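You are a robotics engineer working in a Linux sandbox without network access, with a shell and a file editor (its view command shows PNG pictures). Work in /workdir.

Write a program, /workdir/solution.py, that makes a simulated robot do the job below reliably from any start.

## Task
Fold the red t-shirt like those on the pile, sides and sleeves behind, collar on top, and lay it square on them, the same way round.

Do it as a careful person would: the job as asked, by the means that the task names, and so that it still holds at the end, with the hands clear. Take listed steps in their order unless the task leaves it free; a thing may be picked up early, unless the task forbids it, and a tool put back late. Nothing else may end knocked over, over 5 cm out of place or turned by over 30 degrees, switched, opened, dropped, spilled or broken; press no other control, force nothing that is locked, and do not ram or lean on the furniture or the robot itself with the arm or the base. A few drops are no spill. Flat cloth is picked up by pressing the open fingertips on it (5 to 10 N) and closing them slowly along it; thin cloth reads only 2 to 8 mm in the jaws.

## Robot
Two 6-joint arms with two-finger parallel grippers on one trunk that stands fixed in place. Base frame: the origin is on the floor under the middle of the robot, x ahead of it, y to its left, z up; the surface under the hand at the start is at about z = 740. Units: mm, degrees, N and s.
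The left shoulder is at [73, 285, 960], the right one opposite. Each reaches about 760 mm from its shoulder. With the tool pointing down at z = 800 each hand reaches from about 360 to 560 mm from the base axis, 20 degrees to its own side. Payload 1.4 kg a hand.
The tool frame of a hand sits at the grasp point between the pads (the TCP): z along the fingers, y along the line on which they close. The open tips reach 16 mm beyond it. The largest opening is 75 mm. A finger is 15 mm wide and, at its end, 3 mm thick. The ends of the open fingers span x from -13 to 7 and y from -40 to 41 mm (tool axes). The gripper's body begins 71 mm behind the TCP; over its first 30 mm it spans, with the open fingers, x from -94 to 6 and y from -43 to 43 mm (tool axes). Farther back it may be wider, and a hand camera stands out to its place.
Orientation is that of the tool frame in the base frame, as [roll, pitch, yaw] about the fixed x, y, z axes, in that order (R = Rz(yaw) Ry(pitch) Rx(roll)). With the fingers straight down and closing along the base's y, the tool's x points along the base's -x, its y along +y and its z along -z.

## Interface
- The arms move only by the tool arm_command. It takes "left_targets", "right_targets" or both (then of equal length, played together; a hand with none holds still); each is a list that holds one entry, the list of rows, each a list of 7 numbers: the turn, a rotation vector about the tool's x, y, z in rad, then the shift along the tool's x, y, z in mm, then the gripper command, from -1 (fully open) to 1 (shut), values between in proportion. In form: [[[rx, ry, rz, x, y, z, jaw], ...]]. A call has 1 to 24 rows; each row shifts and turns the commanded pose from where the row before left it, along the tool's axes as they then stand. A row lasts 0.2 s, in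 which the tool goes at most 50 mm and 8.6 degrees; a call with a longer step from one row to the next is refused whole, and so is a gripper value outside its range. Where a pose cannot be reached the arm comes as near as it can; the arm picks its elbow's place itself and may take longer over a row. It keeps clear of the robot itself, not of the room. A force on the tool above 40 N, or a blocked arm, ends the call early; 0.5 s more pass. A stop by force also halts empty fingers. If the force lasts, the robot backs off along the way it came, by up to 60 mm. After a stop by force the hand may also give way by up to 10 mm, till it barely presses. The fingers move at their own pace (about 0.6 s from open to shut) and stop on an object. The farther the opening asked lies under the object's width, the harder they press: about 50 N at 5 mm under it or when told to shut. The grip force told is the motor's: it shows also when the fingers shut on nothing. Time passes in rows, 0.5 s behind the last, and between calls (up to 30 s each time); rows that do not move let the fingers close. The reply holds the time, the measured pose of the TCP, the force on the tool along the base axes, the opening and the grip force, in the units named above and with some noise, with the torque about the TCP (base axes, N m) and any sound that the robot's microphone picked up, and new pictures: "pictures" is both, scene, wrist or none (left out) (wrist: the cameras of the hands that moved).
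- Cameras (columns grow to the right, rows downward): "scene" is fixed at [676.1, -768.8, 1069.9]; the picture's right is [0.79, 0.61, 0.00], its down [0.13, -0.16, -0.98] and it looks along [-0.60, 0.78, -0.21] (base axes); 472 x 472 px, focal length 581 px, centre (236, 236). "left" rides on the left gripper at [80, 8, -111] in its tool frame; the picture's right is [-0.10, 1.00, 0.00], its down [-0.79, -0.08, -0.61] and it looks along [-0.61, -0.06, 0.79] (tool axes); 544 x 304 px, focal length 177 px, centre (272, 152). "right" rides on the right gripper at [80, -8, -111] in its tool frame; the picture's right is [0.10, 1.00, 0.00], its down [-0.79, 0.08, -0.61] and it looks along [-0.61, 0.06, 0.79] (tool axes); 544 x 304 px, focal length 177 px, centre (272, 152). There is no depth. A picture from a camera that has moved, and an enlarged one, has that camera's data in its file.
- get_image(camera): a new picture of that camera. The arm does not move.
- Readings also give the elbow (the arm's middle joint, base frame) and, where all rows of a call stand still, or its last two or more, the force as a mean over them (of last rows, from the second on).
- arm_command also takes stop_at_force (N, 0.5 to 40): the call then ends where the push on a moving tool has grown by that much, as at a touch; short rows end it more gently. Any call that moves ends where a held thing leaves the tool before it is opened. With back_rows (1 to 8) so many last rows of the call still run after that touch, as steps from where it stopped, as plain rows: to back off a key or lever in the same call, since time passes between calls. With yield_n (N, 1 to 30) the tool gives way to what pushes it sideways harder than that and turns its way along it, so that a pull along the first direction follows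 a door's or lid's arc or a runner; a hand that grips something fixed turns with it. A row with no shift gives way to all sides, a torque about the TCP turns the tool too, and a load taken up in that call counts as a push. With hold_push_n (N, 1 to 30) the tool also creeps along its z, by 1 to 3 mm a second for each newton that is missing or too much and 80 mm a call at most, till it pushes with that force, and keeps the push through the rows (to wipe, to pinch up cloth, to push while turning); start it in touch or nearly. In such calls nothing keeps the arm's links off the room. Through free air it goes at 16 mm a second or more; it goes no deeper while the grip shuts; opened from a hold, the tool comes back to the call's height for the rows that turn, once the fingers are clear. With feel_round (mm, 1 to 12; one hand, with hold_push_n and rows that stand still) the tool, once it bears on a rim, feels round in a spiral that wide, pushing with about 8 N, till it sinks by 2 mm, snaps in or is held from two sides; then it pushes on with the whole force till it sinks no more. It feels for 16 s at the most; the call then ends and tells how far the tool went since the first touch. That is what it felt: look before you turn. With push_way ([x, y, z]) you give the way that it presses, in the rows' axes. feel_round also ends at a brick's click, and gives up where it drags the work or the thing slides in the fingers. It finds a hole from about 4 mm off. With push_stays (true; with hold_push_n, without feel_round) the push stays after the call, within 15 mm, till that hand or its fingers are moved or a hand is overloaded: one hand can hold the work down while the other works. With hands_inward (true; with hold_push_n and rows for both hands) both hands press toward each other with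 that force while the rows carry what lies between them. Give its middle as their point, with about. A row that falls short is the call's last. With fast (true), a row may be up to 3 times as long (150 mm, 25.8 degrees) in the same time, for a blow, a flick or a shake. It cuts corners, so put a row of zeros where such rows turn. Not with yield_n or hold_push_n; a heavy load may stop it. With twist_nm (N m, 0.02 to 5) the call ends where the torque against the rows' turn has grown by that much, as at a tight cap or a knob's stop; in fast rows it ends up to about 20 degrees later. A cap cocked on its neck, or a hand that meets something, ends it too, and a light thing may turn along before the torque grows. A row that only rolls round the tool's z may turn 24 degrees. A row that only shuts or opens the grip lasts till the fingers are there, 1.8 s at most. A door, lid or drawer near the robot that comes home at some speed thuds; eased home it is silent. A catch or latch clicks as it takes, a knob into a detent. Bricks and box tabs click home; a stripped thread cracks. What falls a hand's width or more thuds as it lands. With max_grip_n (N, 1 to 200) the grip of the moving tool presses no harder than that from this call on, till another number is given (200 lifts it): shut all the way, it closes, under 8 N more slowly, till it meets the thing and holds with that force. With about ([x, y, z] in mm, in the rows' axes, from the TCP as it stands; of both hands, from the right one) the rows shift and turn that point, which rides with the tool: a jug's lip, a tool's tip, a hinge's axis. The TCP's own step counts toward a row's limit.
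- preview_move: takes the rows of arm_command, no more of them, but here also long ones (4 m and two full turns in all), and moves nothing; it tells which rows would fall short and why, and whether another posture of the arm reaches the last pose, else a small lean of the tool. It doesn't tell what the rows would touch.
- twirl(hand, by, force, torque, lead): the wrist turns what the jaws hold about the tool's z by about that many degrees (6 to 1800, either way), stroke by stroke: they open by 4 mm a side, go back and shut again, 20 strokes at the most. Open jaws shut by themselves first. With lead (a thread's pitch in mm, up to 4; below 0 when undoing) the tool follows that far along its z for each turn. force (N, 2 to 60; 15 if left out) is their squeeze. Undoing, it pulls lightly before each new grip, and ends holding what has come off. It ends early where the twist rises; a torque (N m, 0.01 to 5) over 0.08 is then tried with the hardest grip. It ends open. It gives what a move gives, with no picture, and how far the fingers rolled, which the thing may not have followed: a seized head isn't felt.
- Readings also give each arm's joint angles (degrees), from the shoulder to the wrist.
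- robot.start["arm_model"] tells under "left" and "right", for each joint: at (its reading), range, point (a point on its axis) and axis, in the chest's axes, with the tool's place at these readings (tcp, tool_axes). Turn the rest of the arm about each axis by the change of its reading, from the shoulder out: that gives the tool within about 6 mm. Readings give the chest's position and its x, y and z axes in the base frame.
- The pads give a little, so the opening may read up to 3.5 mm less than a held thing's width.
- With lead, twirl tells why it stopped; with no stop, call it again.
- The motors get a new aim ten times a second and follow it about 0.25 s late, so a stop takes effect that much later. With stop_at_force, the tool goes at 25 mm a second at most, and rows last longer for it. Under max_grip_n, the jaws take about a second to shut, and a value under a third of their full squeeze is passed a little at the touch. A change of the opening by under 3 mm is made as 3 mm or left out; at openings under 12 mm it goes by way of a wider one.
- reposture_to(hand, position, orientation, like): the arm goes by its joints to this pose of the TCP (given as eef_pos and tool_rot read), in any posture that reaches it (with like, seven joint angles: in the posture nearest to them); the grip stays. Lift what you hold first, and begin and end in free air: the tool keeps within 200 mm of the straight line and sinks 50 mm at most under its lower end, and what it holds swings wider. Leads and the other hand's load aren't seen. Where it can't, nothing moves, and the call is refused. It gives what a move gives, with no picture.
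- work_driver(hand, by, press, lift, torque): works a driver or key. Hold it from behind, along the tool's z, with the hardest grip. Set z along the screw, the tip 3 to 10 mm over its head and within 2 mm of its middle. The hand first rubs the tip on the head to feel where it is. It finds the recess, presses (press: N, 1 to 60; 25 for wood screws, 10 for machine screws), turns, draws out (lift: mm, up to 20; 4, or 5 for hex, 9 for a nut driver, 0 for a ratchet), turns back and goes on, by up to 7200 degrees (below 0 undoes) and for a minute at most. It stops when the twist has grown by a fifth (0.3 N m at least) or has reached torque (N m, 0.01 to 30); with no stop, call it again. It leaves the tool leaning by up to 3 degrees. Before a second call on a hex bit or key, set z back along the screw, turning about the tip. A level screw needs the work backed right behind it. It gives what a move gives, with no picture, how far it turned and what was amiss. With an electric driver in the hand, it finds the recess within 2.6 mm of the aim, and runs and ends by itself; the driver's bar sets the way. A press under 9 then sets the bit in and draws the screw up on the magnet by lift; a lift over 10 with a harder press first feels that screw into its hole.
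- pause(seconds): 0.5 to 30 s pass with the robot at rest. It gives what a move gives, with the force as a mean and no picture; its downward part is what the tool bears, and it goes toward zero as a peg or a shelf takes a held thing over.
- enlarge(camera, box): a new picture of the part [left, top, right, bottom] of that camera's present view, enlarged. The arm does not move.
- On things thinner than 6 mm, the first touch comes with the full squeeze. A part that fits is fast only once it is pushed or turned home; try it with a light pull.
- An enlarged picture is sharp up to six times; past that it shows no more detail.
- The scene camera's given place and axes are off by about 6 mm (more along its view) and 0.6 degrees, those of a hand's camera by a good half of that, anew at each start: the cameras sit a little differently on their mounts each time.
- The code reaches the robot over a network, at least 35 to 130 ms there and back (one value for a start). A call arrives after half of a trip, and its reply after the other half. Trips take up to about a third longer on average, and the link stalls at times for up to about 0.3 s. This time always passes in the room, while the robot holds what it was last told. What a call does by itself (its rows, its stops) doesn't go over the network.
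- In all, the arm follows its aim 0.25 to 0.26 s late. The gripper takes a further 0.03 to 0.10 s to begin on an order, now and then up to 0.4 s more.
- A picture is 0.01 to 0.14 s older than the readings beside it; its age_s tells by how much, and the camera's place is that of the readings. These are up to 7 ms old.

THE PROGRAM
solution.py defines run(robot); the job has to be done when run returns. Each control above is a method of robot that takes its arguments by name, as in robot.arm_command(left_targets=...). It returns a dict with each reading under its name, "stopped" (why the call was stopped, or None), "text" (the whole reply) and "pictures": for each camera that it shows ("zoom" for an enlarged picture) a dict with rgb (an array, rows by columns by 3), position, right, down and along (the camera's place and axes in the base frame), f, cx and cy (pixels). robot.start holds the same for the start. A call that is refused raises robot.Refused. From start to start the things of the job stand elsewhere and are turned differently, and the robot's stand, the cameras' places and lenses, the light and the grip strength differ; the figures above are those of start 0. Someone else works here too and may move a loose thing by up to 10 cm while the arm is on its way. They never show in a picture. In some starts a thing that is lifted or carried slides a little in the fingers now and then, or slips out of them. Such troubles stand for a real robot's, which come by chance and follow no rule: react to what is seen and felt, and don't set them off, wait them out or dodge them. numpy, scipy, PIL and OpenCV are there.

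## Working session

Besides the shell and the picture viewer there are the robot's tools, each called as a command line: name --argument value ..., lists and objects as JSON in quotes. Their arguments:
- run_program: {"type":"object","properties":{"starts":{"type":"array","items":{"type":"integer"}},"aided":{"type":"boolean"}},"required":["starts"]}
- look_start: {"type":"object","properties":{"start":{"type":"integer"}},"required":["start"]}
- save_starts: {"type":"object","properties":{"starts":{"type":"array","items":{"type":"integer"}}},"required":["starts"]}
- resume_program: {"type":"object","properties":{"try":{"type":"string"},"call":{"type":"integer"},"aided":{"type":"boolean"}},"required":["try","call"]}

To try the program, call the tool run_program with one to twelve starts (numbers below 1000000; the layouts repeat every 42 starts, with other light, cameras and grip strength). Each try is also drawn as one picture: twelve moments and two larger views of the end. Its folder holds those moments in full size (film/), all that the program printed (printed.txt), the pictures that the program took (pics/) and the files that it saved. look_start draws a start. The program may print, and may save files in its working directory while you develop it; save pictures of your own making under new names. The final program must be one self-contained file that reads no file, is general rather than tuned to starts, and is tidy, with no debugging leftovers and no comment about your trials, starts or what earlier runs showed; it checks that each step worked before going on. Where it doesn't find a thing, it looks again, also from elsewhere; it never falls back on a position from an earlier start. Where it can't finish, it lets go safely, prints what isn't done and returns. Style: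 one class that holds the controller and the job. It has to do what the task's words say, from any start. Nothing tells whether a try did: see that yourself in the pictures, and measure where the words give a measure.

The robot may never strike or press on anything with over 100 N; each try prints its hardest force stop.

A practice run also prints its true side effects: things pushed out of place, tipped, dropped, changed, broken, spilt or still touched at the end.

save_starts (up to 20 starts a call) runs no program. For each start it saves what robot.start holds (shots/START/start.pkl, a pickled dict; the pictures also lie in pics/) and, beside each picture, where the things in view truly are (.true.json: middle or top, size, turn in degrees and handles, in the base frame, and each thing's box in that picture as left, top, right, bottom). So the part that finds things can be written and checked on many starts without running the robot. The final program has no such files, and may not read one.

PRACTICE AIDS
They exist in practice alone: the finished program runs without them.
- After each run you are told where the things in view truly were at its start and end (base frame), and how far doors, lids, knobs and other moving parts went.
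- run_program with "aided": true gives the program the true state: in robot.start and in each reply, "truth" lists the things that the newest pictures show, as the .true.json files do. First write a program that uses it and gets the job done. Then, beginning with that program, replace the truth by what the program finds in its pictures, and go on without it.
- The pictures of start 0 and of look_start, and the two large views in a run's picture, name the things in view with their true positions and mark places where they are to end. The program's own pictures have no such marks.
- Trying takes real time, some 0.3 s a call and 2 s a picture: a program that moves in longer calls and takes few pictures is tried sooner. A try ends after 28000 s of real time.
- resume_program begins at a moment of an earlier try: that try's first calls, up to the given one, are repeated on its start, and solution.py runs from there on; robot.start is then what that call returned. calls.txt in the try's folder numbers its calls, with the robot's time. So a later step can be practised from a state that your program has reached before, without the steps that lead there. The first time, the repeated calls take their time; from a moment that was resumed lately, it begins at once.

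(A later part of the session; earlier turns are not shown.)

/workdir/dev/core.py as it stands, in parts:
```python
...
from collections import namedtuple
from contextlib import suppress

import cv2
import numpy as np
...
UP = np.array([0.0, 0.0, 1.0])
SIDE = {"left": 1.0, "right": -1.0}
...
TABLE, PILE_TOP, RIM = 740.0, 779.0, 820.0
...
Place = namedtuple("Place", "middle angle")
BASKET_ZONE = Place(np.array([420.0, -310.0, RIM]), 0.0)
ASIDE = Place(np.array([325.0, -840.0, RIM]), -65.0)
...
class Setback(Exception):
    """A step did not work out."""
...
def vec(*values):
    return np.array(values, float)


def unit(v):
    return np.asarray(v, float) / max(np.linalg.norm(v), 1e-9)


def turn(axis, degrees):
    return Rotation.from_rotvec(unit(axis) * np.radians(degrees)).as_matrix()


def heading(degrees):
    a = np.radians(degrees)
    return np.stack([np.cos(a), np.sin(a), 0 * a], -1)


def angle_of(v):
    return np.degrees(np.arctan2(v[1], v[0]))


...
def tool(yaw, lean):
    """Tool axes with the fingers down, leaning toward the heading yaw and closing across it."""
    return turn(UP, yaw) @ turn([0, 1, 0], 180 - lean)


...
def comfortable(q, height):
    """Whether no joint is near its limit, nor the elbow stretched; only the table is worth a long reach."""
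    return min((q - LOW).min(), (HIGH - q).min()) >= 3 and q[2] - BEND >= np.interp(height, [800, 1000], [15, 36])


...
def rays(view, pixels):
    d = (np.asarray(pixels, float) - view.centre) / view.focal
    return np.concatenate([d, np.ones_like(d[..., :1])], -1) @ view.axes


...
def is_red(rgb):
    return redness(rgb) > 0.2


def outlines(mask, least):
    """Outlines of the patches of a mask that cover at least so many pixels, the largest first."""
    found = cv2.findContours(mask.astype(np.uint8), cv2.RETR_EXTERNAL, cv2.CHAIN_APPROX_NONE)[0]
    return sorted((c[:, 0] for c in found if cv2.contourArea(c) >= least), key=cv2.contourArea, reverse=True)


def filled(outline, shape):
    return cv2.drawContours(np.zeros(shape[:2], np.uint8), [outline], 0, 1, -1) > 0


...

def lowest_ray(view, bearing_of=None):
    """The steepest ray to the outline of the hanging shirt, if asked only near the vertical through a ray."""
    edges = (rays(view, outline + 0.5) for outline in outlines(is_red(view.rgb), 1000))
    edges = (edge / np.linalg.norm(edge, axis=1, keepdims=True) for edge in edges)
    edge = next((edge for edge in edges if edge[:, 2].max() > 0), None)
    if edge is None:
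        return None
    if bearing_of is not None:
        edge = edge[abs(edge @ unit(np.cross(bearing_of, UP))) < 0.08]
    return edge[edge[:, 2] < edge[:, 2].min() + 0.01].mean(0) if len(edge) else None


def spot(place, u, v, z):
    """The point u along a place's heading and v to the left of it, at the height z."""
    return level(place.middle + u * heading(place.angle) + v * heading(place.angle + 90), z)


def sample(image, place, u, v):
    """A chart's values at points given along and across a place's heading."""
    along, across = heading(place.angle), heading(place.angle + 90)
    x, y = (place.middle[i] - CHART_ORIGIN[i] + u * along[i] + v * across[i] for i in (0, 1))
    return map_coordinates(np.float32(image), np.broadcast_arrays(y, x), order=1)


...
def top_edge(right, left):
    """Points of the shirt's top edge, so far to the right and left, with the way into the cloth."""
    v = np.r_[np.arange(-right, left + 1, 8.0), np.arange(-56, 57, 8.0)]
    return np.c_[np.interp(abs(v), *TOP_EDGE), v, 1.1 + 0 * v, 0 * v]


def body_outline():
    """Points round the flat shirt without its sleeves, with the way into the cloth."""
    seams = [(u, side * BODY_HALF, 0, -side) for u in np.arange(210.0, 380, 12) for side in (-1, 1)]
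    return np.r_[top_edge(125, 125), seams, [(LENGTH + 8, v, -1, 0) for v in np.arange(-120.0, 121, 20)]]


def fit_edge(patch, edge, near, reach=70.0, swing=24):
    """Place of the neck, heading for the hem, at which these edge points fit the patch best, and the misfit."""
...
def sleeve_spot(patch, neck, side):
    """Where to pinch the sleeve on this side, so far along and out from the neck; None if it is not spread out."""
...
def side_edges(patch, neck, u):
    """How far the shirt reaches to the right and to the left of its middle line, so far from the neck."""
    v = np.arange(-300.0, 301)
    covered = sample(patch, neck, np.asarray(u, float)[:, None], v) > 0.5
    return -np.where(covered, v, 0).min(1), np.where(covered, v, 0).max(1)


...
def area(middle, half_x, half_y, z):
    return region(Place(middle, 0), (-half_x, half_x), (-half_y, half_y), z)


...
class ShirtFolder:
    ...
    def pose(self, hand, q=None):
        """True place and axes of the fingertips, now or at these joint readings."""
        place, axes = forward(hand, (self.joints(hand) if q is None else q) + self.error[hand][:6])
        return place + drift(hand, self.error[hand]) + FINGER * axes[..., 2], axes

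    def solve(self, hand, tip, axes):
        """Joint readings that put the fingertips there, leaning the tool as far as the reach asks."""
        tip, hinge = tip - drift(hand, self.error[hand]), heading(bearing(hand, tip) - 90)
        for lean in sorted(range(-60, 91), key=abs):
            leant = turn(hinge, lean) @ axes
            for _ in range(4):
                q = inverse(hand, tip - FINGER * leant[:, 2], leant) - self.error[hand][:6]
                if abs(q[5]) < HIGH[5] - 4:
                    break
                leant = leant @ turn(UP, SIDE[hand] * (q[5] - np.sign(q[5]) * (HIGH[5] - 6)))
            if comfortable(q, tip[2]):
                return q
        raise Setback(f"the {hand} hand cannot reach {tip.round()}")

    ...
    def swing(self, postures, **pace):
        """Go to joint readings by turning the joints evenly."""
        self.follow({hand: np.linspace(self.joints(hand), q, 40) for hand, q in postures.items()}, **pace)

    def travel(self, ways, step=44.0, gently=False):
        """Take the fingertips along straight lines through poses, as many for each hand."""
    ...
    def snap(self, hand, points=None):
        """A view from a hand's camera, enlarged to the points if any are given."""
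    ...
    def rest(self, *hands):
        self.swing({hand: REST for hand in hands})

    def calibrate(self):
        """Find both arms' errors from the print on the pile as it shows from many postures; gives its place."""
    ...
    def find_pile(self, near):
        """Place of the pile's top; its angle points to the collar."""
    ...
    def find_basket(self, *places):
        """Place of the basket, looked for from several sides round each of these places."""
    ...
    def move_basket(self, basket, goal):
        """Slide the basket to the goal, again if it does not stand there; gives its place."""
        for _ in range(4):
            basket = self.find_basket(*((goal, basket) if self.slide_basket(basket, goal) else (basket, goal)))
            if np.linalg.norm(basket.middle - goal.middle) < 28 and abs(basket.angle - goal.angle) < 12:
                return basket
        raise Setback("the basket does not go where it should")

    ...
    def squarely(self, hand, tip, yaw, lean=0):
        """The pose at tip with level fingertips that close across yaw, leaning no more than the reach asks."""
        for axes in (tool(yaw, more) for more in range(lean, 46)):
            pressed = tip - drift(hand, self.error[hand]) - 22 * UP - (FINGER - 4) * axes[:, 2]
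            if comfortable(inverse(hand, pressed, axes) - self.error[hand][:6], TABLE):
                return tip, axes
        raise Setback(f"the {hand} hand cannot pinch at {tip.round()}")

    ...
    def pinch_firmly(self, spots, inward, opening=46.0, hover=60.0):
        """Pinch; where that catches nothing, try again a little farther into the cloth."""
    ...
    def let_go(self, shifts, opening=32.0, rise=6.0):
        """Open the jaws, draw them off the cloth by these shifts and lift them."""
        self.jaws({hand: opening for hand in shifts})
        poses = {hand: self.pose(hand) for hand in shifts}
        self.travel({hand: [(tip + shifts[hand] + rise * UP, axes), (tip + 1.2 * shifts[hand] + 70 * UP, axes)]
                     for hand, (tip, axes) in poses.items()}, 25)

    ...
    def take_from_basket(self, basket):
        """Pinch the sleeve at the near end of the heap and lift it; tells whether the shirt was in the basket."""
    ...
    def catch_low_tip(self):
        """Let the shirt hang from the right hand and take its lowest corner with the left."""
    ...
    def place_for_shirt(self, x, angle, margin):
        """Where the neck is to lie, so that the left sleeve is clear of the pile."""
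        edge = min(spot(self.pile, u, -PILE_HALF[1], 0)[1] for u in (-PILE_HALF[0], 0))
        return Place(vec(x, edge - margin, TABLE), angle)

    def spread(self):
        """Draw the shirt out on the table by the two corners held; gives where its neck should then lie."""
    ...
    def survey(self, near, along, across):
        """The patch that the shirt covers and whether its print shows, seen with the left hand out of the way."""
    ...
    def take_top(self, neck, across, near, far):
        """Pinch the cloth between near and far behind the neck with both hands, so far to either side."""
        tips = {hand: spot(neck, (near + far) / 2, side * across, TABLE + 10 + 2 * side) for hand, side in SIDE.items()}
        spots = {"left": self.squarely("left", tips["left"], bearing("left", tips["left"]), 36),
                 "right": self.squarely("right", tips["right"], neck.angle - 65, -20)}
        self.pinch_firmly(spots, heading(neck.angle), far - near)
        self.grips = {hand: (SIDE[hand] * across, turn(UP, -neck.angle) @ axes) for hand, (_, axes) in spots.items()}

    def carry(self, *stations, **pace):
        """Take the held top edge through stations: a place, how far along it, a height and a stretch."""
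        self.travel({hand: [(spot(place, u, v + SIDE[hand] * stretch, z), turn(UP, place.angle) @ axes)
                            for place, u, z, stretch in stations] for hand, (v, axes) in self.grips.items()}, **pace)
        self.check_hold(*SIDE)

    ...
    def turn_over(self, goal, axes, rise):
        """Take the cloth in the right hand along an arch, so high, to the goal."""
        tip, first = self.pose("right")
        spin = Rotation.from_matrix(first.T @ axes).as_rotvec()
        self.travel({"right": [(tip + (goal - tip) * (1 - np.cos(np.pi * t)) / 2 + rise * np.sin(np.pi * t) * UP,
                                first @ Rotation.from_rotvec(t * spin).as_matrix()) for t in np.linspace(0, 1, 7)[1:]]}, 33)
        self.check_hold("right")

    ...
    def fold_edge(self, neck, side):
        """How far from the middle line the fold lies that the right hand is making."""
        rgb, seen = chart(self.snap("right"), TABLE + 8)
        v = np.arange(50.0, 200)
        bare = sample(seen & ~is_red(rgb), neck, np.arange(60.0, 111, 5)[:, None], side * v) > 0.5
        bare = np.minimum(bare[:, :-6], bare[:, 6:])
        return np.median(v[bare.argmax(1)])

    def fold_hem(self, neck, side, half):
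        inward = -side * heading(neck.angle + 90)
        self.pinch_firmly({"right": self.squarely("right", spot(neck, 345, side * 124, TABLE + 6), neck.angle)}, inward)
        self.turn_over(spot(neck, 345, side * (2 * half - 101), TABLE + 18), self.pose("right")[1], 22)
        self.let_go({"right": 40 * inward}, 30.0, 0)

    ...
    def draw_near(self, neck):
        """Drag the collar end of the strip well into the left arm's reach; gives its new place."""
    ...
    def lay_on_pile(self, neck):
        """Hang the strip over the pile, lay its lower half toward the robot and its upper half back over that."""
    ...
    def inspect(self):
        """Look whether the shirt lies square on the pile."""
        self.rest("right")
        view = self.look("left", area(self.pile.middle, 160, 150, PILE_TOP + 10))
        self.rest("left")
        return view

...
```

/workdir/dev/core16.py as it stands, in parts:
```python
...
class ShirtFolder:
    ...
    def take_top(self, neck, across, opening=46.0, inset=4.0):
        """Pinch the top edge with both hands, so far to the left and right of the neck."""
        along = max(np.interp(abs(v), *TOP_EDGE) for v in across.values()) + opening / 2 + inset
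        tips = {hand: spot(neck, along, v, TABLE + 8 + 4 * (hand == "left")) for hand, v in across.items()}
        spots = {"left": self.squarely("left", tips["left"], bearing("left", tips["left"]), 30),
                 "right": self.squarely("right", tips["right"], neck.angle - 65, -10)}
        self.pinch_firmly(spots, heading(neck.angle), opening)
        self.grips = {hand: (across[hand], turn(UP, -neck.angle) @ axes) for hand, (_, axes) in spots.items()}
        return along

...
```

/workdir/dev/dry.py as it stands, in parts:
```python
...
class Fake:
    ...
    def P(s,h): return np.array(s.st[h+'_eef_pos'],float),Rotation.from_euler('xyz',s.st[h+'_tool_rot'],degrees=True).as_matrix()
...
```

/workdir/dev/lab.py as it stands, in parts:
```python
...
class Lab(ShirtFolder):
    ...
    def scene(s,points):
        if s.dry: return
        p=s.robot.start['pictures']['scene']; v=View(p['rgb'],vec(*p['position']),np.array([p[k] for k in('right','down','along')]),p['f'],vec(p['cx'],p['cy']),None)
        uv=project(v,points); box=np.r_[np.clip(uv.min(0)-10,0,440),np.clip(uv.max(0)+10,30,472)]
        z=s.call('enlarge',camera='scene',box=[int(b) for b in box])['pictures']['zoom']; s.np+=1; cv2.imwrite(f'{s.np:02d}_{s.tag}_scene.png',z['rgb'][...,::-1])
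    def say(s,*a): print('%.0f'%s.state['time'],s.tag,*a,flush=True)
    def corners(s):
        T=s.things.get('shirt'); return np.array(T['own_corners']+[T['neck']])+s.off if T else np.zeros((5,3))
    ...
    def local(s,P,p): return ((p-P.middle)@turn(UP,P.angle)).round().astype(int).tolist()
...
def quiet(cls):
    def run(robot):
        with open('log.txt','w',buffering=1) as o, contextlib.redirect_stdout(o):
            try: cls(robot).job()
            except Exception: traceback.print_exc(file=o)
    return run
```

```bash
cd /workdir; python3 - <<'E'
s=open('dev/core.py').read()
a=s.index('def lowest_ray('); b=s.index('def spot(')
s=s[:a]+'''def lowest_ray(view, near=None):
    """The steepest ray to the hanging shirt: near the vertical through a ray, or else under its lowest broad lobe."""
    found = [outline for outline in outlines(is_red(view.rgb), 1000) if rays(view, outline)[:, 2].max() > 0]
    if not found:
        return None

    def directions(mask):
        d = rays(view, np.argwhere(mask)[:, ::-1] + 0.5)
        return d / np.linalg.norm(d, axis=1, keepdims=True)

    shirt, width = filled(found[0], view.rgb.shape), 0.05
    if near is None:
        depth = cv2.distanceTransform(np.uint8(shirt), cv2.DIST_L2, 5)
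        near, width = min(directions(depth >= min(12, depth.max())), key=lambda d: d[2]), 0.07
    shirt = directions(shirt)
    shirt = shirt[abs(shirt @ unit(np.cross(near, UP))) < width]
    return unit(shirt[shirt[:, 2] < shirt[:, 2].min() + 0.01].mean(0)) if len(shirt) else None


'''+s[b:]
s=s.replace('''        self.pinch_firmly(spots, heading(neck.angle), far - near)''','''        self.pinch_firmly(spots, np.sign(far) * heading(neck.angle), abs(far - near))''')
s=s.replace("bearing_of","near")
open('dev/core.py','w').write(s)
E
cat > solution.py <<'E'
import sys; sys.path.insert(0,'/workdir/dev')
from lab import *
SHAKE={1:((62,70),(72,20),(52,16)),2:((55,70),(85,20),(45,16)),3:((62,66),(60,18))}
#     shake sleeve hemhalf half  final hem_at second grip   open stroke
PLAN={145:(1,0,80,92,'E',20,(62,0,62),50,25),146:(2,1,86,92,'E',12,(62,0,62),30,50),147:(3,1,80,95,'E',20,(62,8,68),50,0),
      148:(1,1,86,95,'E',28,(62,8,72),50,25),149:(2,0,80,92,'E',12,(56,-8,60),60,0),150:(3,1,80,92,'E',20,(66,-4,66),30,50),
      151:(1,1,80,95,'E',12,(66,4,56),50,25),152:(2,0,86,95,'E',20,(62,0,62),60,0),153:(3,1,86,92,'E',5,(62,0,50),40,25),
      154:(1,1,80,95,'Z',0,0,0,0),155:(2,1,86,92,'Z',0,0,0,0),156:(3,0,80,95,'Z',0,0,0,0)}
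AXIS=vec(.4,.92)
def cuff(patch,neck,side):
    u,v=np.meshgrid(np.arange(20.,250),np.arange(165.,280)); m=sample(patch,neck,u,side*v)>.5; P=np.c_[u[m],v[m]]
    if len(P)<600: return None
    d=P@AXIS; e=np.percentile(d,97); q=P[(d>e-30)&(d<e-8)].mean(0); return q+(e-17-q@AXIS)*AXIS
class Exp(Lab):
    def job(s):
        s.plan=PLAN[s.no]; s.say(s.plan); s.SH,s.SL,s.HH,core.STRIP_HALF,s.FIN,s.HEM_AT,s.G2,s.OP,s.ST=s.plan; core.GRIP_ACROSS,core.GRIP_FROM,core.GRIP_TO=66.,8.,60.
        cr=core.crossing
        def crossing(e,d):
            t=cr(e,d); c=s.corners()[0]
            if np.linalg.norm(t-c)>45 and not s.dry: s.say('WRONG TIP',(t-c).round()); return c+8*UP
            return t
        core.crossing=crossing
        s.pile=s.find_pile(s.calibrate()+vec(50,0,0)); s.rest('left'); home=s.find_basket(BASKET_ZONE); basket=s.move_basket(home,ASIDE)
        s.take_from_basket(basket); s.catch_low_tip(); neck,patch=s.flatten(s.spread())
        for side in (-1,1):
            s.fold_hem(neck,side,s.HH)
            if s.SL: s.fold_side(neck,side,*cuff(patch,neck,side))
            else: s.tag='sleeve'; Lab.fold_side(s,neck,side,*sleeve_spot(patch,neck,side))
        neck=s.draw_near(s.find_strip(neck,420))
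        if s.FIN=='E': s.transfer(*s.halve(neck))
        else: s.lay_on_pile(neck)
        s.inspect(); s.pat(); s.inspect()
    def hover_check(s,b): pass
    def find_strip(s,near,length):
        patch,_=s.survey(near,(-30,420),(-130,150)); neck,m=core.fit_edge(patch,top_edge(66,66),near); r,l=side_edges(patch,neck,[40,60,80,360,375]); mid=(l-r)/2
        s.hem=spot(neck,400,mid[3:].mean(),TABLE); return Place(spot(neck,0,mid[:3].mean(),TABLE),neck.angle)
    def shake_out(s,neck,goal):
        s.take_top(neck,132.,37.,83.)
        s.carry((neck,105,TABLE+130,0),(goal,200,TABLE+400,3),step=36)
        s.carry((goal,437,TABLE+372,4),gently=True); w=SHAKE[s.SH]
        s.carry((goal,427,TABLE+322,4),(goal,218,TABLE+172,4),(goal,w[0][0]+10,TABLE+w[0][1],4),step=33)
        s.carry(*[(goal,u+10,TABLE+z,4) for u,z in w[1:]],step=18)
        s.let_go({h:-20*heading(goal.angle) for h in SIDE},36.,10)
    def flatten(s,neck):
        patch,up=s.survey(neck,(-30,220),(-220,220)); neck,m=core.fit_edge(patch,top_edge(110,238),neck); goal=s.place_for_shirt(256,20,268)
        if m>1.1: raise Setback('shoulders')
        for i in range(2):
            s.shake_out(neck,goal); patch,_=s.survey(goal,(-30,420),(-230,230)); neck,m=core.fit_edge(patch,body_outline(),goal); k=core.fit_edge(patch,top_edge(66,66),neck,15,6)[1]; s.say('collar %.2f'%k)
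            if m<1.5 and k<.5 or i: return neck,patch
            neck=Place(spot(goal,12,-3,TABLE),goal.angle-2)
    def fold_side(s,neck,side,u,v):
        inward=-side*heading(neck.angle+90); yaw=neck.angle+side*18; axes=turn(heading(yaw),side*42)@tool(yaw,0)
        s.pinch_firmly({'right':s.squarely('right',spot(neck,u,side*v,TABLE+6),neck.angle-side*23)},inward,38.)
        root=v-17; goal=spot(neck,u-14,side*(2*core.STRIP_HALF-root+18),TABLE+23+3*side)
        s.turn_over(goal,axes,.7*(root-core.STRIP_HALF))
        short=np.clip(2*(s.fold_edge(neck,side)-core.STRIP_HALF),0,60); s.travel({'right':[(goal+short*inward,axes)]},25)
        s.let_go({'right':35*inward},30.,12)
    def halve(s,neck):
        s.tag='halve'; edge=s.place_for_shirt(0,0,115).middle[1]; mid=vec(368,min(edge,-265),TABLE); Q=Place(mid,np.clip(angle_of(s.hem-mid),-12,12)); s.say('Q',Q.middle,'%.0f'%Q.angle,s.local(Q,neck.middle),'%.0f'%neck.angle)
        s.take_top(neck,66.,8.,60.); back=-120
        s.carry((neck,45,TABLE+100,0),(Q,back,TABLE+235,0),step=25)
        for i in range(3):
            C=np.array(s.local(Q,s.corners())); hem=76 if s.dry else C[:2,0].mean(); s.say('hem',back,C.tolist(),s.local(Q,np.array([s.pose(h)[0] for h in SIDE])))
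            if not s.dry and i==0: s.snap('left'); s.snap('right')
            if hem<88 or back<-165: break
            back=max(back-(hem-76),-170); s.carry((Q,back,TABLE+235,0),step=20)
        e=hem+s.HEM_AT-34
        s.carry((Q,e-170,TABLE+195,0),(Q,e-85,TABLE+135,0),(Q,e-12,TABLE+52,2),(Q,e,TABLE+28,3),step=25); s.say('laid',e,s.local(Q,s.corners()))
        if not s.dry: s.snap('left'); s.snap('right')
        s.let_go({h:66*heading(Q.angle) for h in SIDE},30.,0)
        s.tag='packet'; near=Place(spot(Q,e+34,0,TABLE),Q.angle+180); patch,_=s.survey(near,(-40,240),(-120,120))
        if s.dry: return Place(near.middle,Q.angle),215
        N,m=core.fit_edge(patch,top_edge(66,66),near,30,12); r,l=side_edges(patch,N,[30,60,100,140,170]); u=np.arange(0,280.); L=np.median([(sample(patch,N,u,v+0*u)>.5).sum() for v in(-30,0,30)])+13
        s.say('size',r,l,L,'top',s.things['shirt']['top_z']); s.scene(area(Q.middle,150,150,760))
        if m>.8: N=near
        return Place(spot(N,0,(l-r)[:2].mean()/2,TABLE),N.angle-180),np.clip(L,200,235)
    def transfer(s,P,L):
        s.tag='lift'; v,a,b=s.G2; pile=s.pile; top=pile.middle[2]; g=(a+b)/2; e=L/2-13-g; s.N=P
        s.take_top(P,v,-a,-b)
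        s.carry((P,-75,TABLE+115,0),(P,-150,TABLE+265,2),step=30); s.scene(np.r_[area(P.middle,150,130,740),area(P.middle,150,130,1000)])
        s.carry((pile,-98,top+235,2),gently=True)
        s.carry((pile,-98,top+172,2),(pile,-25,top+125,2),(pile,e+6,top+62,2),(pile,e,top+24,2),step=25)
        s.let_go({h:s.ST*heading(pile.angle) for h in SIDE},float(s.OP),4 if s.ST else 20)
    def pat(s):
        s.tag='pat'; pile=s.pile; s.jaw['right']=70.; z=pile.middle[2]; way=[]
        for u,v in((20,0),(-35,0),(-88,-25),(-88,25)):
            way+=[(spot(pile,u,v,z+h),tool(pile.angle,0)) for h in(75,14,75)]
        s.swing({'right':s.solve('right',way[0][0]+50*UP,way[0][1])}); s.travel({'right':way},30)
run=quiet(Exp)
E
sed -i "s/            if t=='first': s.say('sleeves'.*$//" dev/lab.py
python3 -W ignore tools/f.py 145 146 147 148 149 150 151 152 153 154 155 156 | grep -oE "===== .{0,28}|FAKE.*|Error.*|Not done.*|Beginning.*" | cut -c1-420; python3 tools/chk.py hang 017 2>&1 | tail -1 | cut -c1-300
```

```text
===== 145 [359.0, 11.0, 771.0] 1.0
===== t 231
===== 146 [338.0, 2.0, 771.0] 0.0 
===== t 262
===== 147 [364.0, -70.0, 771.0] 6.
Error shake dir/dev/core.py", line 456, in travel     tracks[hand].append(self.solve(hand, p0 + t * (p1 - p0), axes))                         ~~~~~~~~~~^^^^^^^^^^^^^^^^^^^^^^^^^^^^^^^^   File "/workdir/dev/core.py", line 419, in solve     raise Setback(f"the {hand} hand cannot reach {tip.round()}") core.Setback: the right hand cannot reach [ 713. -422. 1112.] 
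===== t 94
===== 148 [343.0, -64.0, 771.0] 5.
Error shake dir/dev/core.py", line 456, in travel     tracks[hand].append(self.solve(hand, p0 + t * (p1 - p0), axes))                         ~~~~~~~~~~^^^^^^^^^^^^^^^^^^^^^^^^^^^^^^^^   File "/workdir/dev/core.py", line 419, in solve     raise Setback(f"the {hand} hand cannot reach {tip.round()}") core.Setback: the right hand cannot reach [ 713. -414. 1112.] 
===== t 90
===== 149 [347.0, -8.0, 771.0] -2.
===== t 257
===== 150 [356.0, -27.0, 771.0] -3
===== t 269
===== 151 [359.0, -10.0, 771.0] 6.
===== t 255
===== 152 [361.0, -13.0, 771.0] 3.
===== t 256
===== 153 [357.0, -8.0, 771.0] -10
===== t 267
===== 154 [350.0, -20.0, 771.0] -2
===== t 230
===== 155 [372.0, -16.0, 771.0] 4.
===== t 237
===== 156 [362.0, -36.0, 771.0] 7.
===== t 222
133/18_hang 0.002 133/19_hang 0.004 133/20_hang 0.003 133/21_hang 0.005 133/22_hang 0.003 133/23_hang 0.002 133/24_hang 0.003 133/25_hang 0.357 133/26_hang 0.357 133/32_hang 0.003 133/33_hang 0.006 133/34_hang 0.005 133/35_hang 0.004 133/36_hang 0.002 134/18_hang 0.41 134/19_hang 0.252 134/20_hang 0
```

```bash
cd /workdir; python3 - <<'E'
s=open('dev/core.py').read()
s=s.replace('''        for lean in sorted(range(-60, 91), key=abs):
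            leant''','''        for height, lean in product((tip[2], TABLE), sorted(range(-60, 91), key=abs)):
            leant''').replace("if comfortable(q, tip[2]):","if comfortable(q, height):").replace("from contextlib import suppress\n","from contextlib import suppress\nfrom itertools import product\n")
open('dev/core.py','w').write(s)
s=open('solution.py').read()
s=s.replace("(goal,437,TABLE+372,4)","(goal,420,TABLE+372,4)").replace("(goal,427,TABLE+322,4)","(goal,414,TABLE+322,4)").replace("w[0][0]+10","w[0][0]+5").replace("(goal,u+10,","(goal,u+5,")
open('solution.py','w').write(s)
E
python3 -W ignore tools/f.py 145 147 148 156 | grep -oE "===== .{0,28}|FAKE.*|Error.*|Not done.*|Beginning.*" | cut -c1-420
```

```text
===== 145 [359.0, 11.0, 771.0] 1.0
===== t 231
===== 147 [364.0, -70.0, 771.0] 6.
FAKE halve {'left pile': -22}
===== t 252
===== 148 [343.0, -64.0, 771.0] 5.
FAKE halve {'left pile': -9}
===== t 246
===== 156 [362.0, -36.0, 771.0] 7.
===== t 222
```

```bash
cd /workdir; cat dev/dry.py; python3 -W ignore tools/f.py 147 | grep -E "halve|Q" | cut -c1-200; grep -E "halve" /tmp/fk/start147/trace.txt | cut -c1-130
```

```text
"""kinematic dry run of solution.Exp: checks rows, reach and clearances"""
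import sys,os,json,pickle; sys.path[:0]=['/workdir/dev','/workdir']
import solution,core
from core import *
def spheres(p,R):
    L=[(0,0,0,10),(0,0,-35,25),(-15,20,-86,24),(-15,-20,-86,24),(-72,20,-86,24),(-72,-20,-86,24),(80,0,-111,22),(-44,0,-140,40)]
    L=np.array(L,float); return p+L[:,:3]@R.T,L[:,3]
def slack(q): return min((q-LOW).min(),(HIGH-q).min(),q[2]-BEND-12)
class Fake:
    class Refused(Exception): pass
    def __init__(s,n):
        s.start=pickle.load(open(f'/workdir/shots/{n%42}/start.pkl','rb')); T={}
        for c in ['left','right']:
            for t in json.load(open(f'/workdir/shots/{n%42}/pics/000_{c}.true.json'))['things']: T[(t['name'],tuple(t['centre']))]=t
        s.start['truth']=list(T.values()); s.st=dict(s.start); s.job=None
    def P(s,h): return np.array(s.st[h+'_eef_pos'],float),Rotation.from_euler('xyz',s.st[h+'_tool_rot'],degrees=True).as_matrix()
    def arm_command(s,left_targets=None,right_targets=None,**kw):
        T={h:t[0] for h,t in(('left',left_targets),('right',right_targets)) if t}; n=len(next(iter(T.values()))); assert n<=24 and all(len(t)==n for t in T.values())
        P={h:s.P(h) for h in SIDE}; bad={}
        def flag(k,v):
            if v<0: bad[k]=min(bad.get(k,0),round(v))
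        pile=s.job.things['pile']
        for i in range(n):
            for h,t in T.items():
                r=np.array(t[i]); assert np.linalg.norm(r[3:6])<=50 and np.degrees(np.linalg.norm(r[:3]))<=8.6 and abs(r[6])<=1,r
                p,R=P[h]; P[h]=p,R=(p+R@r[3:6],R@Rotation.from_rotvec(r[:3]).as_matrix()); flag(h+' limit',slack(inverse(h,p,R))+.5)
                c,rad=spheres(p,R); flag(h+' table',min((c[:,2]-rad-740)[c[:,0]>180],default=1)); flag(h+' body',min((c[:,0]-rad-95)[(abs(c[:,1])<400)&(c[:,2]<960)&(c[:,2]>760)],default=1))
                d=(c-pile['centre'])@turn(UP,pile['yaw']); flag(h+' pile',(np.linalg.norm(np.maximum(np.c_[abs(d[:,:2])-[95,115],c[:,2]-782],0),axis=1)-rad).min())
            (a,ra),(b,rb)=spheres(*P['left']),spheres(*P['right']); flag('hands',(np.linalg.norm(a[:,None]-b,axis=2)-ra[:,None]-rb).min()-8)
        if bad: print('FAKE',s.job.tag,bad)
        for h,t in T.items():
            p,R=P[h]
            if kw.get("hold_push_n"): p=p-12*UP
            s.st[h+'_eef_pos']=p.round(1).tolist(); s.st[h+'_tool_rot']=Rotation.from_matrix(R).as_euler('xyz',degrees=True).round(3).tolist(); s.st[h+'_opening']=max(4,(1-t[-1][6])*37.5)
        s.st['time']+=0.2*n+0.6; return dict(s.st,stopped=None)
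    def pause(s,seconds): s.st['time']+=seconds; return dict(s.st,stopped=None)
183 halve Q [ 368. -291.  740.] -12 [-132, -83, 0] -1
189 halve pinch l [34, 67, 24] slide [  0.   0. -12.] r 612 t 3.0 4 0.0
192 halve pinch r [34, -65, 20] slide [  0.  -0. -12.] r 224 t 3.0 4 0.0
196 halve hem -120 [[15, 132, 210], [52, -35, 5], [-45, -98, 5], [121, 19, 5], [32, -128, 9]] [[-120, 66, 235], [-120, -66, 235]]
199 halve laid 62 [[15, 132, 210], [52, -35, 5], [-45, -98, 5], [121, 19, 5], [32, -128, 9]]
FAKE halve {'left pile': -22}
96 arm halve 185.4 2 L [257, -280, 812] [-0.8, 0.0, 0.0] 52.0 0.0 R [255, -411, 808] [0.1, 0.9, 1.0] 52.0 0.0 | [[410, -170, 950],
97 arm halve 186.4 2 L [257, -280, 764] [-0.8, 0.0, 0.0] 52.0 0.0 R [255, -411, 760] [0.1, 0.9, 1.0] 52.0 0.0 | [[410, -170, 950],
98 arm halve 189.4 2 L [257, -280, 752] [-0.8, 0.0, 0.0] 4 0.0 R [255, -411, 760] [0.1, 0.9, 1.0] 52.0 0.0 | [[410, -170, 950], [4
99 arm halve 192.4 2 L [257, -280, 752] [-0.8, 0.0, 0.0] 4 0.0 R [255, -411, 748] [0.1, 0.9, 1.0] 4 0.0 | [[410, -170, 950], [412.
100 arm halve 193.2 2 L [261, -290, 783] [-0.8, 0.0, 0.0] 4 0.0 R [254, -407, 781] [0.1, 0.9, 1.0] 4 0.0 | [[410, -170, 950], [412
101 arm halve 195.6 2 L [264, -201, 975] [-0.8, 0.0, 0.0] 4 0.0 R [237, -331, 975] [0.1, 0.9, 1.0] 4 0.0 | [[410, -170, 950], [412
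102 arm halve 198.6 2 L [443, -236, 768] [-0.8, 0.0, 0.0] 4 0.0 R [414, -371, 768] [0.1, 0.9, 1.0] 4 0.0 | [[410, -170, 950], [412
103 arm halve 199.4 2 L [443, -236, 768] [-0.8, 0.0, 0.0] 30.0 0.0 R [414, -371, 768] [0.1, 0.9, 1.0] 30.0 0.0 | [[410, -170, 950]
104 arm halve 201.2 2 L [520, -253, 838] [-0.8, 0.0, 0.0] 30.0 0.0 R [492, -388, 838] [0.1, 0.9, 1.0] 30.0 0.0 | [[410, -170, 950]
```

```bash
cd /workdir; python3 - <<'E'
s=open('dev/core.py').read()
s=s.replace('tips["left"]), 36)','tips["left"]), 30)').replace('neck.angle - 65, -20)','neck.angle - 65, -14)')
open('dev/core.py','w').write(s)
s=open('solution.py').read()
s=s.replace("mid=vec(368,min(edge,-265),TABLE)","mid=vec(338,min(edge,-280),TABLE)").replace("(56,-8,60)","(62,-8,60)").replace("back<-165","back<-150").replace("-170); s.carry","-155); s.carry").replace("-12,12)); s.say","-8,14)); s.say")
open('solution.py','w').write(s)
E
sed 's/hem=76 if s.dry/hem=110 if s.dry/' -i solution.py; python3 -W ignore tools/f.py 145 146 147 148 149 150 151 152 153 154 155 156 | grep -oE "===== .{0,28}|FAKE.*|Error.*|Not done.*|Beginning.*" | cut -c1-420;  sed 's/hem=110 if s.dry/hem=76 if s.dry/' -i solution.py; python3 -W ignore tools/f.py 145 147 148 153| grep -oE "===== .{0,28}|FAKE.*|Error.*|Not done.*|Beginning.*" | cut -c1-420
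```

```text
===== 145 [359.0, 11.0, 771.0] 1.0
===== t 233
===== 146 [338.0, 2.0, 771.0] 0.0 
===== t 263
===== 147 [364.0, -70.0, 771.0] 6.
FAKE halve {'left pile': -21}
===== t 254
===== 148 [343.0, -64.0, 771.0] 5.
FAKE halve {'left pile': -12}
===== t 247
===== 149 [347.0, -8.0, 771.0] -2.
===== t 257
===== 150 [356.0, -27.0, 771.0] -3
===== t 262
===== 151 [359.0, -10.0, 771.0] 6.
===== t 257
===== 152 [361.0, -13.0, 771.0] 3.
===== t 260
===== 153 [357.0, -8.0, 771.0] -10
===== t 267
===== 154 [350.0, -20.0, 771.0] -2
===== t 230
===== 155 [372.0, -16.0, 771.0] 4.
===== t 237
===== 156 [362.0, -36.0, 771.0] 7.
===== t 221
===== 145 [359.0, 11.0, 771.0] 1.0
===== t 235
===== 147 [364.0, -70.0, 771.0] 6.
FAKE halve {'left pile': -5}
===== t 257
===== 148 [343.0, -64.0, 771.0] 5.
FAKE halve {'left pile': -4}
===== t 254
===== 153 [357.0, -8.0, 771.0] -10
===== t 264
```

```bash
cd /workdir; sed -i 's/s.let_go({h:66\*heading(Q.angle) for h in SIDE},30.,0)/s.let_go({h:56*heading(Q.angle) for h in SIDE},30.,0)/' solution.py; cp solution.py dev/exp18.py; cp dev/core.py dev/core18.py
```

```text
(no output)
```

run_program --starts '[145,146,147,148,149,150,151,152,153,154,155,156]' --aided true

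```text
start 145: the program ran to its end; ended at 362 s after 204 calls; force stops 0; side effects: none; picture: runs/018_start145/film.png
truly, at the start (base frame, mm): red t-shirt middle [417.0, -305.0, 776.0], its own corners (two of the hem, then the upper outer ends) [[398.0, -228.0, 745.0], [419.0, -298.0, 745.0], [329.0, -372.0, 745.0], [483.0, -238.0, 745.0]], the middle of its top edge [409.0, -393.0, 749.0], 20% lying open; folded red t-shirt middle [359.0, 11.0, 771.0], turned -89.0 degrees; folded red t-shirt middle [369.0, 15.0, 750.0], turned -92.0 degrees; shirt basket middle [407.0, -304.0, 780.0], turned -170.0 degrees
truly, at the end (base frame, mm): red t-shirt middle [352.0, 13.0, 800.0], its own corners (two of the hem, then the upper outer ends) [[382.0, 8.0, 783.0], [386.0, -28.0, 783.0], [361.0, 17.0, 785.0], [363.0, 21.0, 783.0]], the middle of its top edge [455.0, 29.0, 783.0], 25% lying open; folded red t-shirt middle [359.0, 11.0, 771.0], turned -89.0 degrees; folded red t-shirt middle [369.0, 15.0, 750.0], turned -92.0 degrees
truly, parts that move: room light switch turns from -12 (shut) to 12 (open) degrees: 12 at the start, 12 to 12 on the way, 12 at the end

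start 146: the program ran to its end; ended at 362 s after 199 calls; force stops 0; side effects: none; picture: runs/018_start146/film.png
truly, at the start (base frame, mm): red t-shirt middle [422.0, -310.0, 776.0], its own corners (two of the hem, then the upper outer ends) [[395.0, -235.0, 745.0], [423.0, -302.0, 745.0], [340.0, -384.0, 745.0], [480.0, -236.0, 745.0]], the middle of its top edge [422.0, -397.0, 749.0], 21% lying open; folded red t-shirt middle [338.0, 2.0, 771.0], turned -90.0 degrees; folded red t-shirt middle [348.0, 5.0, 750.0], turned -92.0 degrees; shirt basket middle [412.0, -309.0, 780.0], turned -164.0 degrees
truly, at the end (base frame, mm): red t-shirt middle [316.0, 18.0, 798.0], its own corners (two of the hem, then the upper outer ends) [[325.0, -32.0, 783.0], [388.0, -106.0, 769.0], [278.0, 66.0, 804.0], [303.0, 51.0, 783.0]], the middle of its top edge [424.0, 7.0, 800.0], 25% lying open; folded red t-shirt middle [338.0, 3.0, 771.0], turned -90.0 degrees; folded red t-shirt middle [348.0, 5.0, 750.0], turned -93.0 degrees
truly, parts that move: room light switch turns from -12 (shut) to 12 (open) degrees: 12 at the start, 12 to 12 on the way, 12 at the end

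start 147: the program ran to its end; ended at 327 s after 181 calls; force stops 0; side effects: none; picture: runs/018_start147/film.png
truly, at the start (base frame, mm): red t-shirt middle [408.0, -347.0, 776.0], its own corners (two of the hem, then the upper outer ends) [[414.0, -268.0, 745.0], [412.0, -340.0, 745.0], [304.0, -383.0, 745.0], [491.0, -302.0, 745.0]], the middle of its top edge [374.0, -427.0, 749.0], 21% lying open; folded red t-shirt middle [364.0, -70.0, 771.0], turned -84.0 degrees; folded red t-shirt middle [376.0, -61.0, 750.0], turned -86.0 degrees; shirt basket middle [399.0, -343.0, 780.0], turned 173.0 degrees
truly, at the end (base frame, mm): red t-shirt middle [335.0, -308.0, 756.0], its own corners (two of the hem, then the upper outer ends) [[428.0, -198.0, 753.0], [377.0, -383.0, 753.0], [360.0, -325.0, 744.0], [368.0, -237.0, 746.0]], the middle of its top edge [461.0, -315.0, 750.0], 29% lying open; folded red t-shirt middle [364.0, -70.0, 771.0], turned -84.0 degrees; folded red t-shirt middle [376.0, -61.0, 750.0], turned -86.0 degrees
truly, parts that move: room light switch turns from -12 (shut) to 12 (open) degrees: 12 at the start, 12 to 12 on the way, 12 at the end

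start 148: the program ran to its end; ended at 368 s after 208 calls; force stops 0; side effects: none; picture: runs/018_start148/film.png
truly, at the start (base frame, mm): red t-shirt middle [415.0, -337.0, 776.0], its own corners (two of the hem, then the upper outer ends) [[428.0, -259.0, 745.0], [420.0, -331.0, 745.0], [308.0, -364.0, 745.0], [502.0, -300.0, 745.0]], the middle of its top edge [374.0, -414.0, 749.0], 21% lying open; shirt basket middle [407.0, -332.0, 780.0], turned 167.0 degrees; folded red t-shirt middle [343.0, -64.0, 771.0], turned -85.0 degrees; folded red t-shirt middle [355.0, -57.0, 750.0], turned -88.0 degrees
truly, at the end (base frame, mm): red t-shirt middle [321.0, -355.0, 746.0], its own corners (two of the hem, then the upper outer ends) [[541.0, -336.0, 756.0], [515.0, -451.0, 742.0], [227.0, -321.0, 754.0], [230.0, -342.0, 784.0]], the middle of its top edge [202.0, -343.0, 674.0], 44% lying open; folded red t-shirt middle [343.0, -64.0, 771.0], turned -85.0 degrees; folded red t-shirt middle [355.0, -57.0, 750.0], turned -88.0 degrees
truly, parts that move: room light switch turns from -12 (shut) to 12 (open) degrees: 12 at the start, 12 to 12 on the way, 12 at the end

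start 149: the program ran to its end; ended at 398 s after 215 calls; force stops 0; side effects: none; picture: runs/018_start149/film.png
truly, at the start (base frame, mm): red t-shirt middle [466.0, -315.0, 776.0], its own corners (two of the hem, then the upper outer ends) [[434.0, -243.0, 745.0], [467.0, -308.0, 745.0], [391.0, -396.0, 745.0], [519.0, -237.0, 745.0]], the middle of its top edge [474.0, -403.0, 749.0], 20% lying open; folded red t-shirt middle [347.0, -8.0, 771.0], turned -92.0 degrees; folded red t-shirt middle [357.0, -7.0, 750.0], turned -95.0 degrees; shirt basket middle [456.0, -316.0, 780.0], turned -159.0 degrees
truly, at the end (base frame, mm): red t-shirt middle [342.0, -9.0, 798.0], its own corners (two of the hem, then the upper outer ends) [[335.0, 35.0, 801.0], [422.0, -51.0, 811.0], [361.0, 37.0, 799.0], [306.0, 20.0, 806.0]], the middle of its top edge [447.0, -4.0, 783.0], 27% lying open; folded red t-shirt middle [347.0, -7.0, 771.0], turned -92.0 degrees; folded red t-shirt middle [357.0, -6.0, 750.0], turned -95.0 degrees
truly, parts that move: room light switch turns from -12 (shut) to 12 (open) degrees: 12 at the start, 12 to 12 on the way, 12 at the end

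start 150: the program ran to its end; ended at 445 s after 226 calls; force stops 0; side effects: none; picture: runs/018_start150/film.png
truly, at the start (base frame, mm): red t-shirt middle [423.0, -358.0, 776.0], its own corners (two of the hem, then the upper outer ends) [[403.0, -281.0, 745.0], [425.0, -351.0, 745.0], [335.0, -425.0, 745.0], [488.0, -290.0, 745.0]], the middle of its top edge [415.0, -446.0, 749.0], 20% lying open; folded red t-shirt middle [356.0, -27.0, 771.0], turned -93.0 degrees; folded red t-shirt middle [366.0, -27.0, 750.0], turned -95.0 degrees; shirt basket middle [413.0, -357.0, 780.0], turned -169.0 degrees
truly, at the end (base frame, mm): red t-shirt middle [393.0, -16.0, 794.0], its own corners (two of the hem, then the upper outer ends) [[312.0, -73.0, 783.0], [448.0, -119.0, 794.0], [406.0, 1.0, 783.0], [445.0, 43.0, 782.0]], the middle of its top edge [513.0, -33.0, 776.0], 30% lying open; folded red t-shirt middle [356.0, -27.0, 771.0], turned -93.0 degrees; folded red t-shirt middle [366.0, -27.0, 750.0], turned -95.0 degrees
truly, parts that move: room light switch turns from -12 (shut) to 12 (open) degrees: 12 at the start, 12 to 12 on the way, 12 at the end

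start 151: the program ran to its end; ended at 388 s after 211 calls; force stops 0; side effects: none; picture: runs/018_start151/film.png
truly, at the start (base frame, mm): red t-shirt middle [429.0, -284.0, 776.0], its own corners (two of the hem, then the upper outer ends) [[410.0, -208.0, 745.0], [431.0, -277.0, 745.0], [342.0, -352.0, 745.0], [494.0, -216.0, 745.0]], the middle of its top edge [422.0, -372.0, 749.0], 20% lying open; folded red t-shirt middle [359.0, -10.0, 771.0], turned -84.0 degrees; folded red t-shirt middle [371.0, -1.0, 750.0], turned -86.0 degrees; shirt basket middle [420.0, -283.0, 780.0], turned -169.0 degrees
truly, at the end (base frame, mm): red t-shirt middle [379.0, -18.0, 798.0], its own corners (two of the hem, then the upper outer ends) [[308.0, -111.0, 771.0], [472.0, -80.0, 801.0], [362.0, 7.0, 789.0], [360.0, 86.0, 767.0]], the middle of its top edge [470.0, 22.0, 805.0], 28% lying open; folded red t-shirt middle [359.0, -10.0, 771.0], turned -84.0 degrees; folded red t-shirt middle [371.0, -1.0, 750.0], turned -86.0 degrees
truly, parts that move: room light switch turns from -12 (shut) to 12 (open) degrees: 12 at the start, 12 to 12 on the way, 12 at the end

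start 152: the program ran to its end; ended at 372 s after 209 calls; force stops 0; side effects: none; picture: runs/018_start152/film.png
truly, at the start (base frame, mm): red t-shirt middle [434.0, -308.0, 776.0], its own corners (two of the hem, then the upper outer ends) [[451.0, -231.0, 745.0], [440.0, -303.0, 745.0], [326.0, -329.0, 745.0], [523.0, -276.0, 745.0]], the middle of its top edge [389.0, -383.0, 749.0], 21% lying open; folded red t-shirt middle [361.0, -13.0, 771.0], turned -87.0 degrees; folded red t-shirt middle [372.0, -7.0, 750.0], turned -89.0 degrees; shirt basket middle [426.0, -303.0, 780.0], turned 164.0 degrees
truly, at the end (base frame, mm): red t-shirt middle [331.0, -24.0, 788.0], its own corners (two of the hem, then the upper outer ends) [[316.0, -129.0, 799.0], [196.0, -140.0, 762.0], [362.0, -12.0, 783.0], [377.0, 22.0, 782.0]], the middle of its top edge [459.0, 1.0, 806.0], 33% lying open; folded red t-shirt middle [361.0, -13.0, 771.0], turned -87.0 degrees; folded red t-shirt middle [372.0, -7.0, 750.0], turned -89.0 degrees
truly, parts that move: room light switch turns from -12 (shut) to 12 (open) degrees: 12 at the start, 12 to 12 on the way, 12 at the end

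start 153: the program ran to its end; ended at 428 s after 226 calls; force stops 0; side effects: none; picture: runs/018_start153/film.png
truly, at the start (base frame, mm): red t-shirt middle [459.0, -307.0, 776.0], its own corners (two of the hem, then the upper outer ends) [[445.0, -229.0, 745.0], [462.0, -300.0, 745.0], [367.0, -368.0, 745.0], [529.0, -243.0, 745.0]], the middle of its top edge [446.0, -394.0, 749.0], 21% lying open; shirt basket middle [449.0, -305.0, 780.0], turned -173.0 degrees; folded red t-shirt middle [357.0, -8.0, 771.0], turned -100.0 degrees; folded red t-shirt middle [366.0, -11.0, 750.0], turned -102.0 degrees
truly, at the end (base frame, mm): red t-shirt middle [358.0, -1.0, 798.0], its own corners (two of the hem, then the upper outer ends) [[429.0, -13.0, 786.0], [352.0, 42.0, 783.0], [405.0, -36.0, 791.0], [293.0, 3.0, 783.0]], the middle of its top edge [462.0, -69.0, 790.0], 27% lying open; folded red t-shirt middle [357.0, -8.0, 771.0], turned -100.0 degrees; folded red t-shirt middle [366.0, -11.0, 750.0], turned -102.0 degrees
truly, parts that move: room light switch turns from -12 (shut) to 12 (open) degrees: 12 at the start, 12 to 12 on the way, 12 at the end

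start 154: the program ran to its end; ended at 345 s after 187 calls; force stops 0; side effects: none; picture: runs/018_start154/film.png
truly, at the start (base frame, mm): red t-shirt middle [435.0, -354.0, 776.0], its own corners (two of the hem, then the upper outer ends) [[423.0, -276.0, 745.0], [438.0, -347.0, 745.0], [341.0, -412.0, 745.0], [507.0, -293.0, 745.0]], the middle of its top edge [419.0, -440.0, 749.0], 21% lying open; folded red t-shirt middle [350.0, -20.0, 771.0], turned -92.0 degrees; folded red t-shirt middle [360.0, -19.0, 750.0], turned -94.0 degrees; shirt basket middle [425.0, -352.0, 780.0], turned -175.0 degrees
truly, at the end (base frame, mm): red t-shirt middle [336.0, -14.0, 795.0], its own corners (two of the hem, then the upper outer ends) [[369.0, 31.0, 787.0], [366.0, -48.0, 783.0], [363.0, -61.0, 800.0], [387.0, -15.0, 782.0]], the middle of its top edge [466.0, -51.0, 781.0], 31% lying open; folded red t-shirt middle [350.0, -20.0, 771.0], turned -92.0 degrees; folded red t-shirt middle [360.0, -19.0, 750.0], turned -94.0 degrees
truly, parts that move: room light switch turns from -12 (shut) to 12 (open) degrees: 12 at the start, 12 to 12 on the way, 12 at the end

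start 155: the program ran to its end; ended at 266 s after 144 calls; force stops 0; side effects: none; picture: runs/018_start155/film.png
truly, at the start (base frame, mm): red t-shirt middle [398.0, -322.0, 776.0], its own corners (two of the hem, then the upper outer ends) [[391.0, -243.0, 745.0], [401.0, -315.0, 745.0], [301.0, -375.0, 745.0], [473.0, -265.0, 745.0]], the middle of its top edge [377.0, -407.0, 749.0], 21% lying open; folded red t-shirt middle [372.0, -17.0, 771.0], turned -86.0 degrees; shirt basket middle [388.0, -319.0, 780.0], turned -178.0 degrees; folded red t-shirt middle [385.0, -10.0, 750.0], turned -89.0 degrees
truly, at the end (base frame, mm): red t-shirt middle [370.0, -445.0, 758.0], its own corners (two of the hem, then the upper outer ends) [[237.0, -349.0, 742.0], [380.0, -381.0, 742.0], [506.0, -404.0, 747.0], [233.0, -476.0, 741.0]], the middle of its top edge [411.0, -528.0, 742.0], 35% lying open; folded red t-shirt middle [372.0, -17.0, 771.0], turned -86.0 degrees; folded red t-shirt middle [385.0, -10.0, 750.0], turned -89.0 degrees; shirt basket middle [324.0, -837.0, 780.0], turned 115.0 degrees
truly, parts that move: room light switch turns from -12 (shut) to 12 (open) degrees: 12 at the start, 12 to 12 on the way, 12 at the end

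start 156: the program ran to its end; ended at 343 s after 189 calls; force stops 0; side effects: none; picture: runs/018_start156/film.png
truly, at the start (base frame, mm): red t-shirt middle [444.0, -332.0, 776.0], its own corners (two of the hem, then the upper outer ends) [[413.0, -259.0, 745.0], [445.0, -324.0, 745.0], [367.0, -411.0, 745.0], [498.0, -255.0, 745.0]], the middle of its top edge [449.0, -419.0, 749.0], 20% lying open; folded red t-shirt middle [362.0, -36.0, 771.0], turned -83.0 degrees; folded red t-shirt middle [373.0, -27.0, 750.0], turned -86.0 degrees; shirt basket middle [434.0, -332.0, 780.0], turned -161.0 degrees
truly, at the end (base frame, mm): red t-shirt middle [346.0, -55.0, 796.0], its own corners (two of the hem, then the upper outer ends) [[389.0, -39.0, 786.0], [387.0, -114.0, 783.0], [376.0, -42.0, 799.0], [369.0, 13.0, 801.0]], the middle of its top edge [454.0, -15.0, 783.0], 29% lying open; folded red t-shirt middle [362.0, -36.0, 771.0], turned -83.0 degrees; folded red t-shirt middle [373.0, -27.0, 750.0], turned -86.0 degrees
truly, parts that move: room light switch turns from -12 (shut) to 12 (open) degrees: 12 at the start, 12 to 12 on the way, 12 at the end
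```

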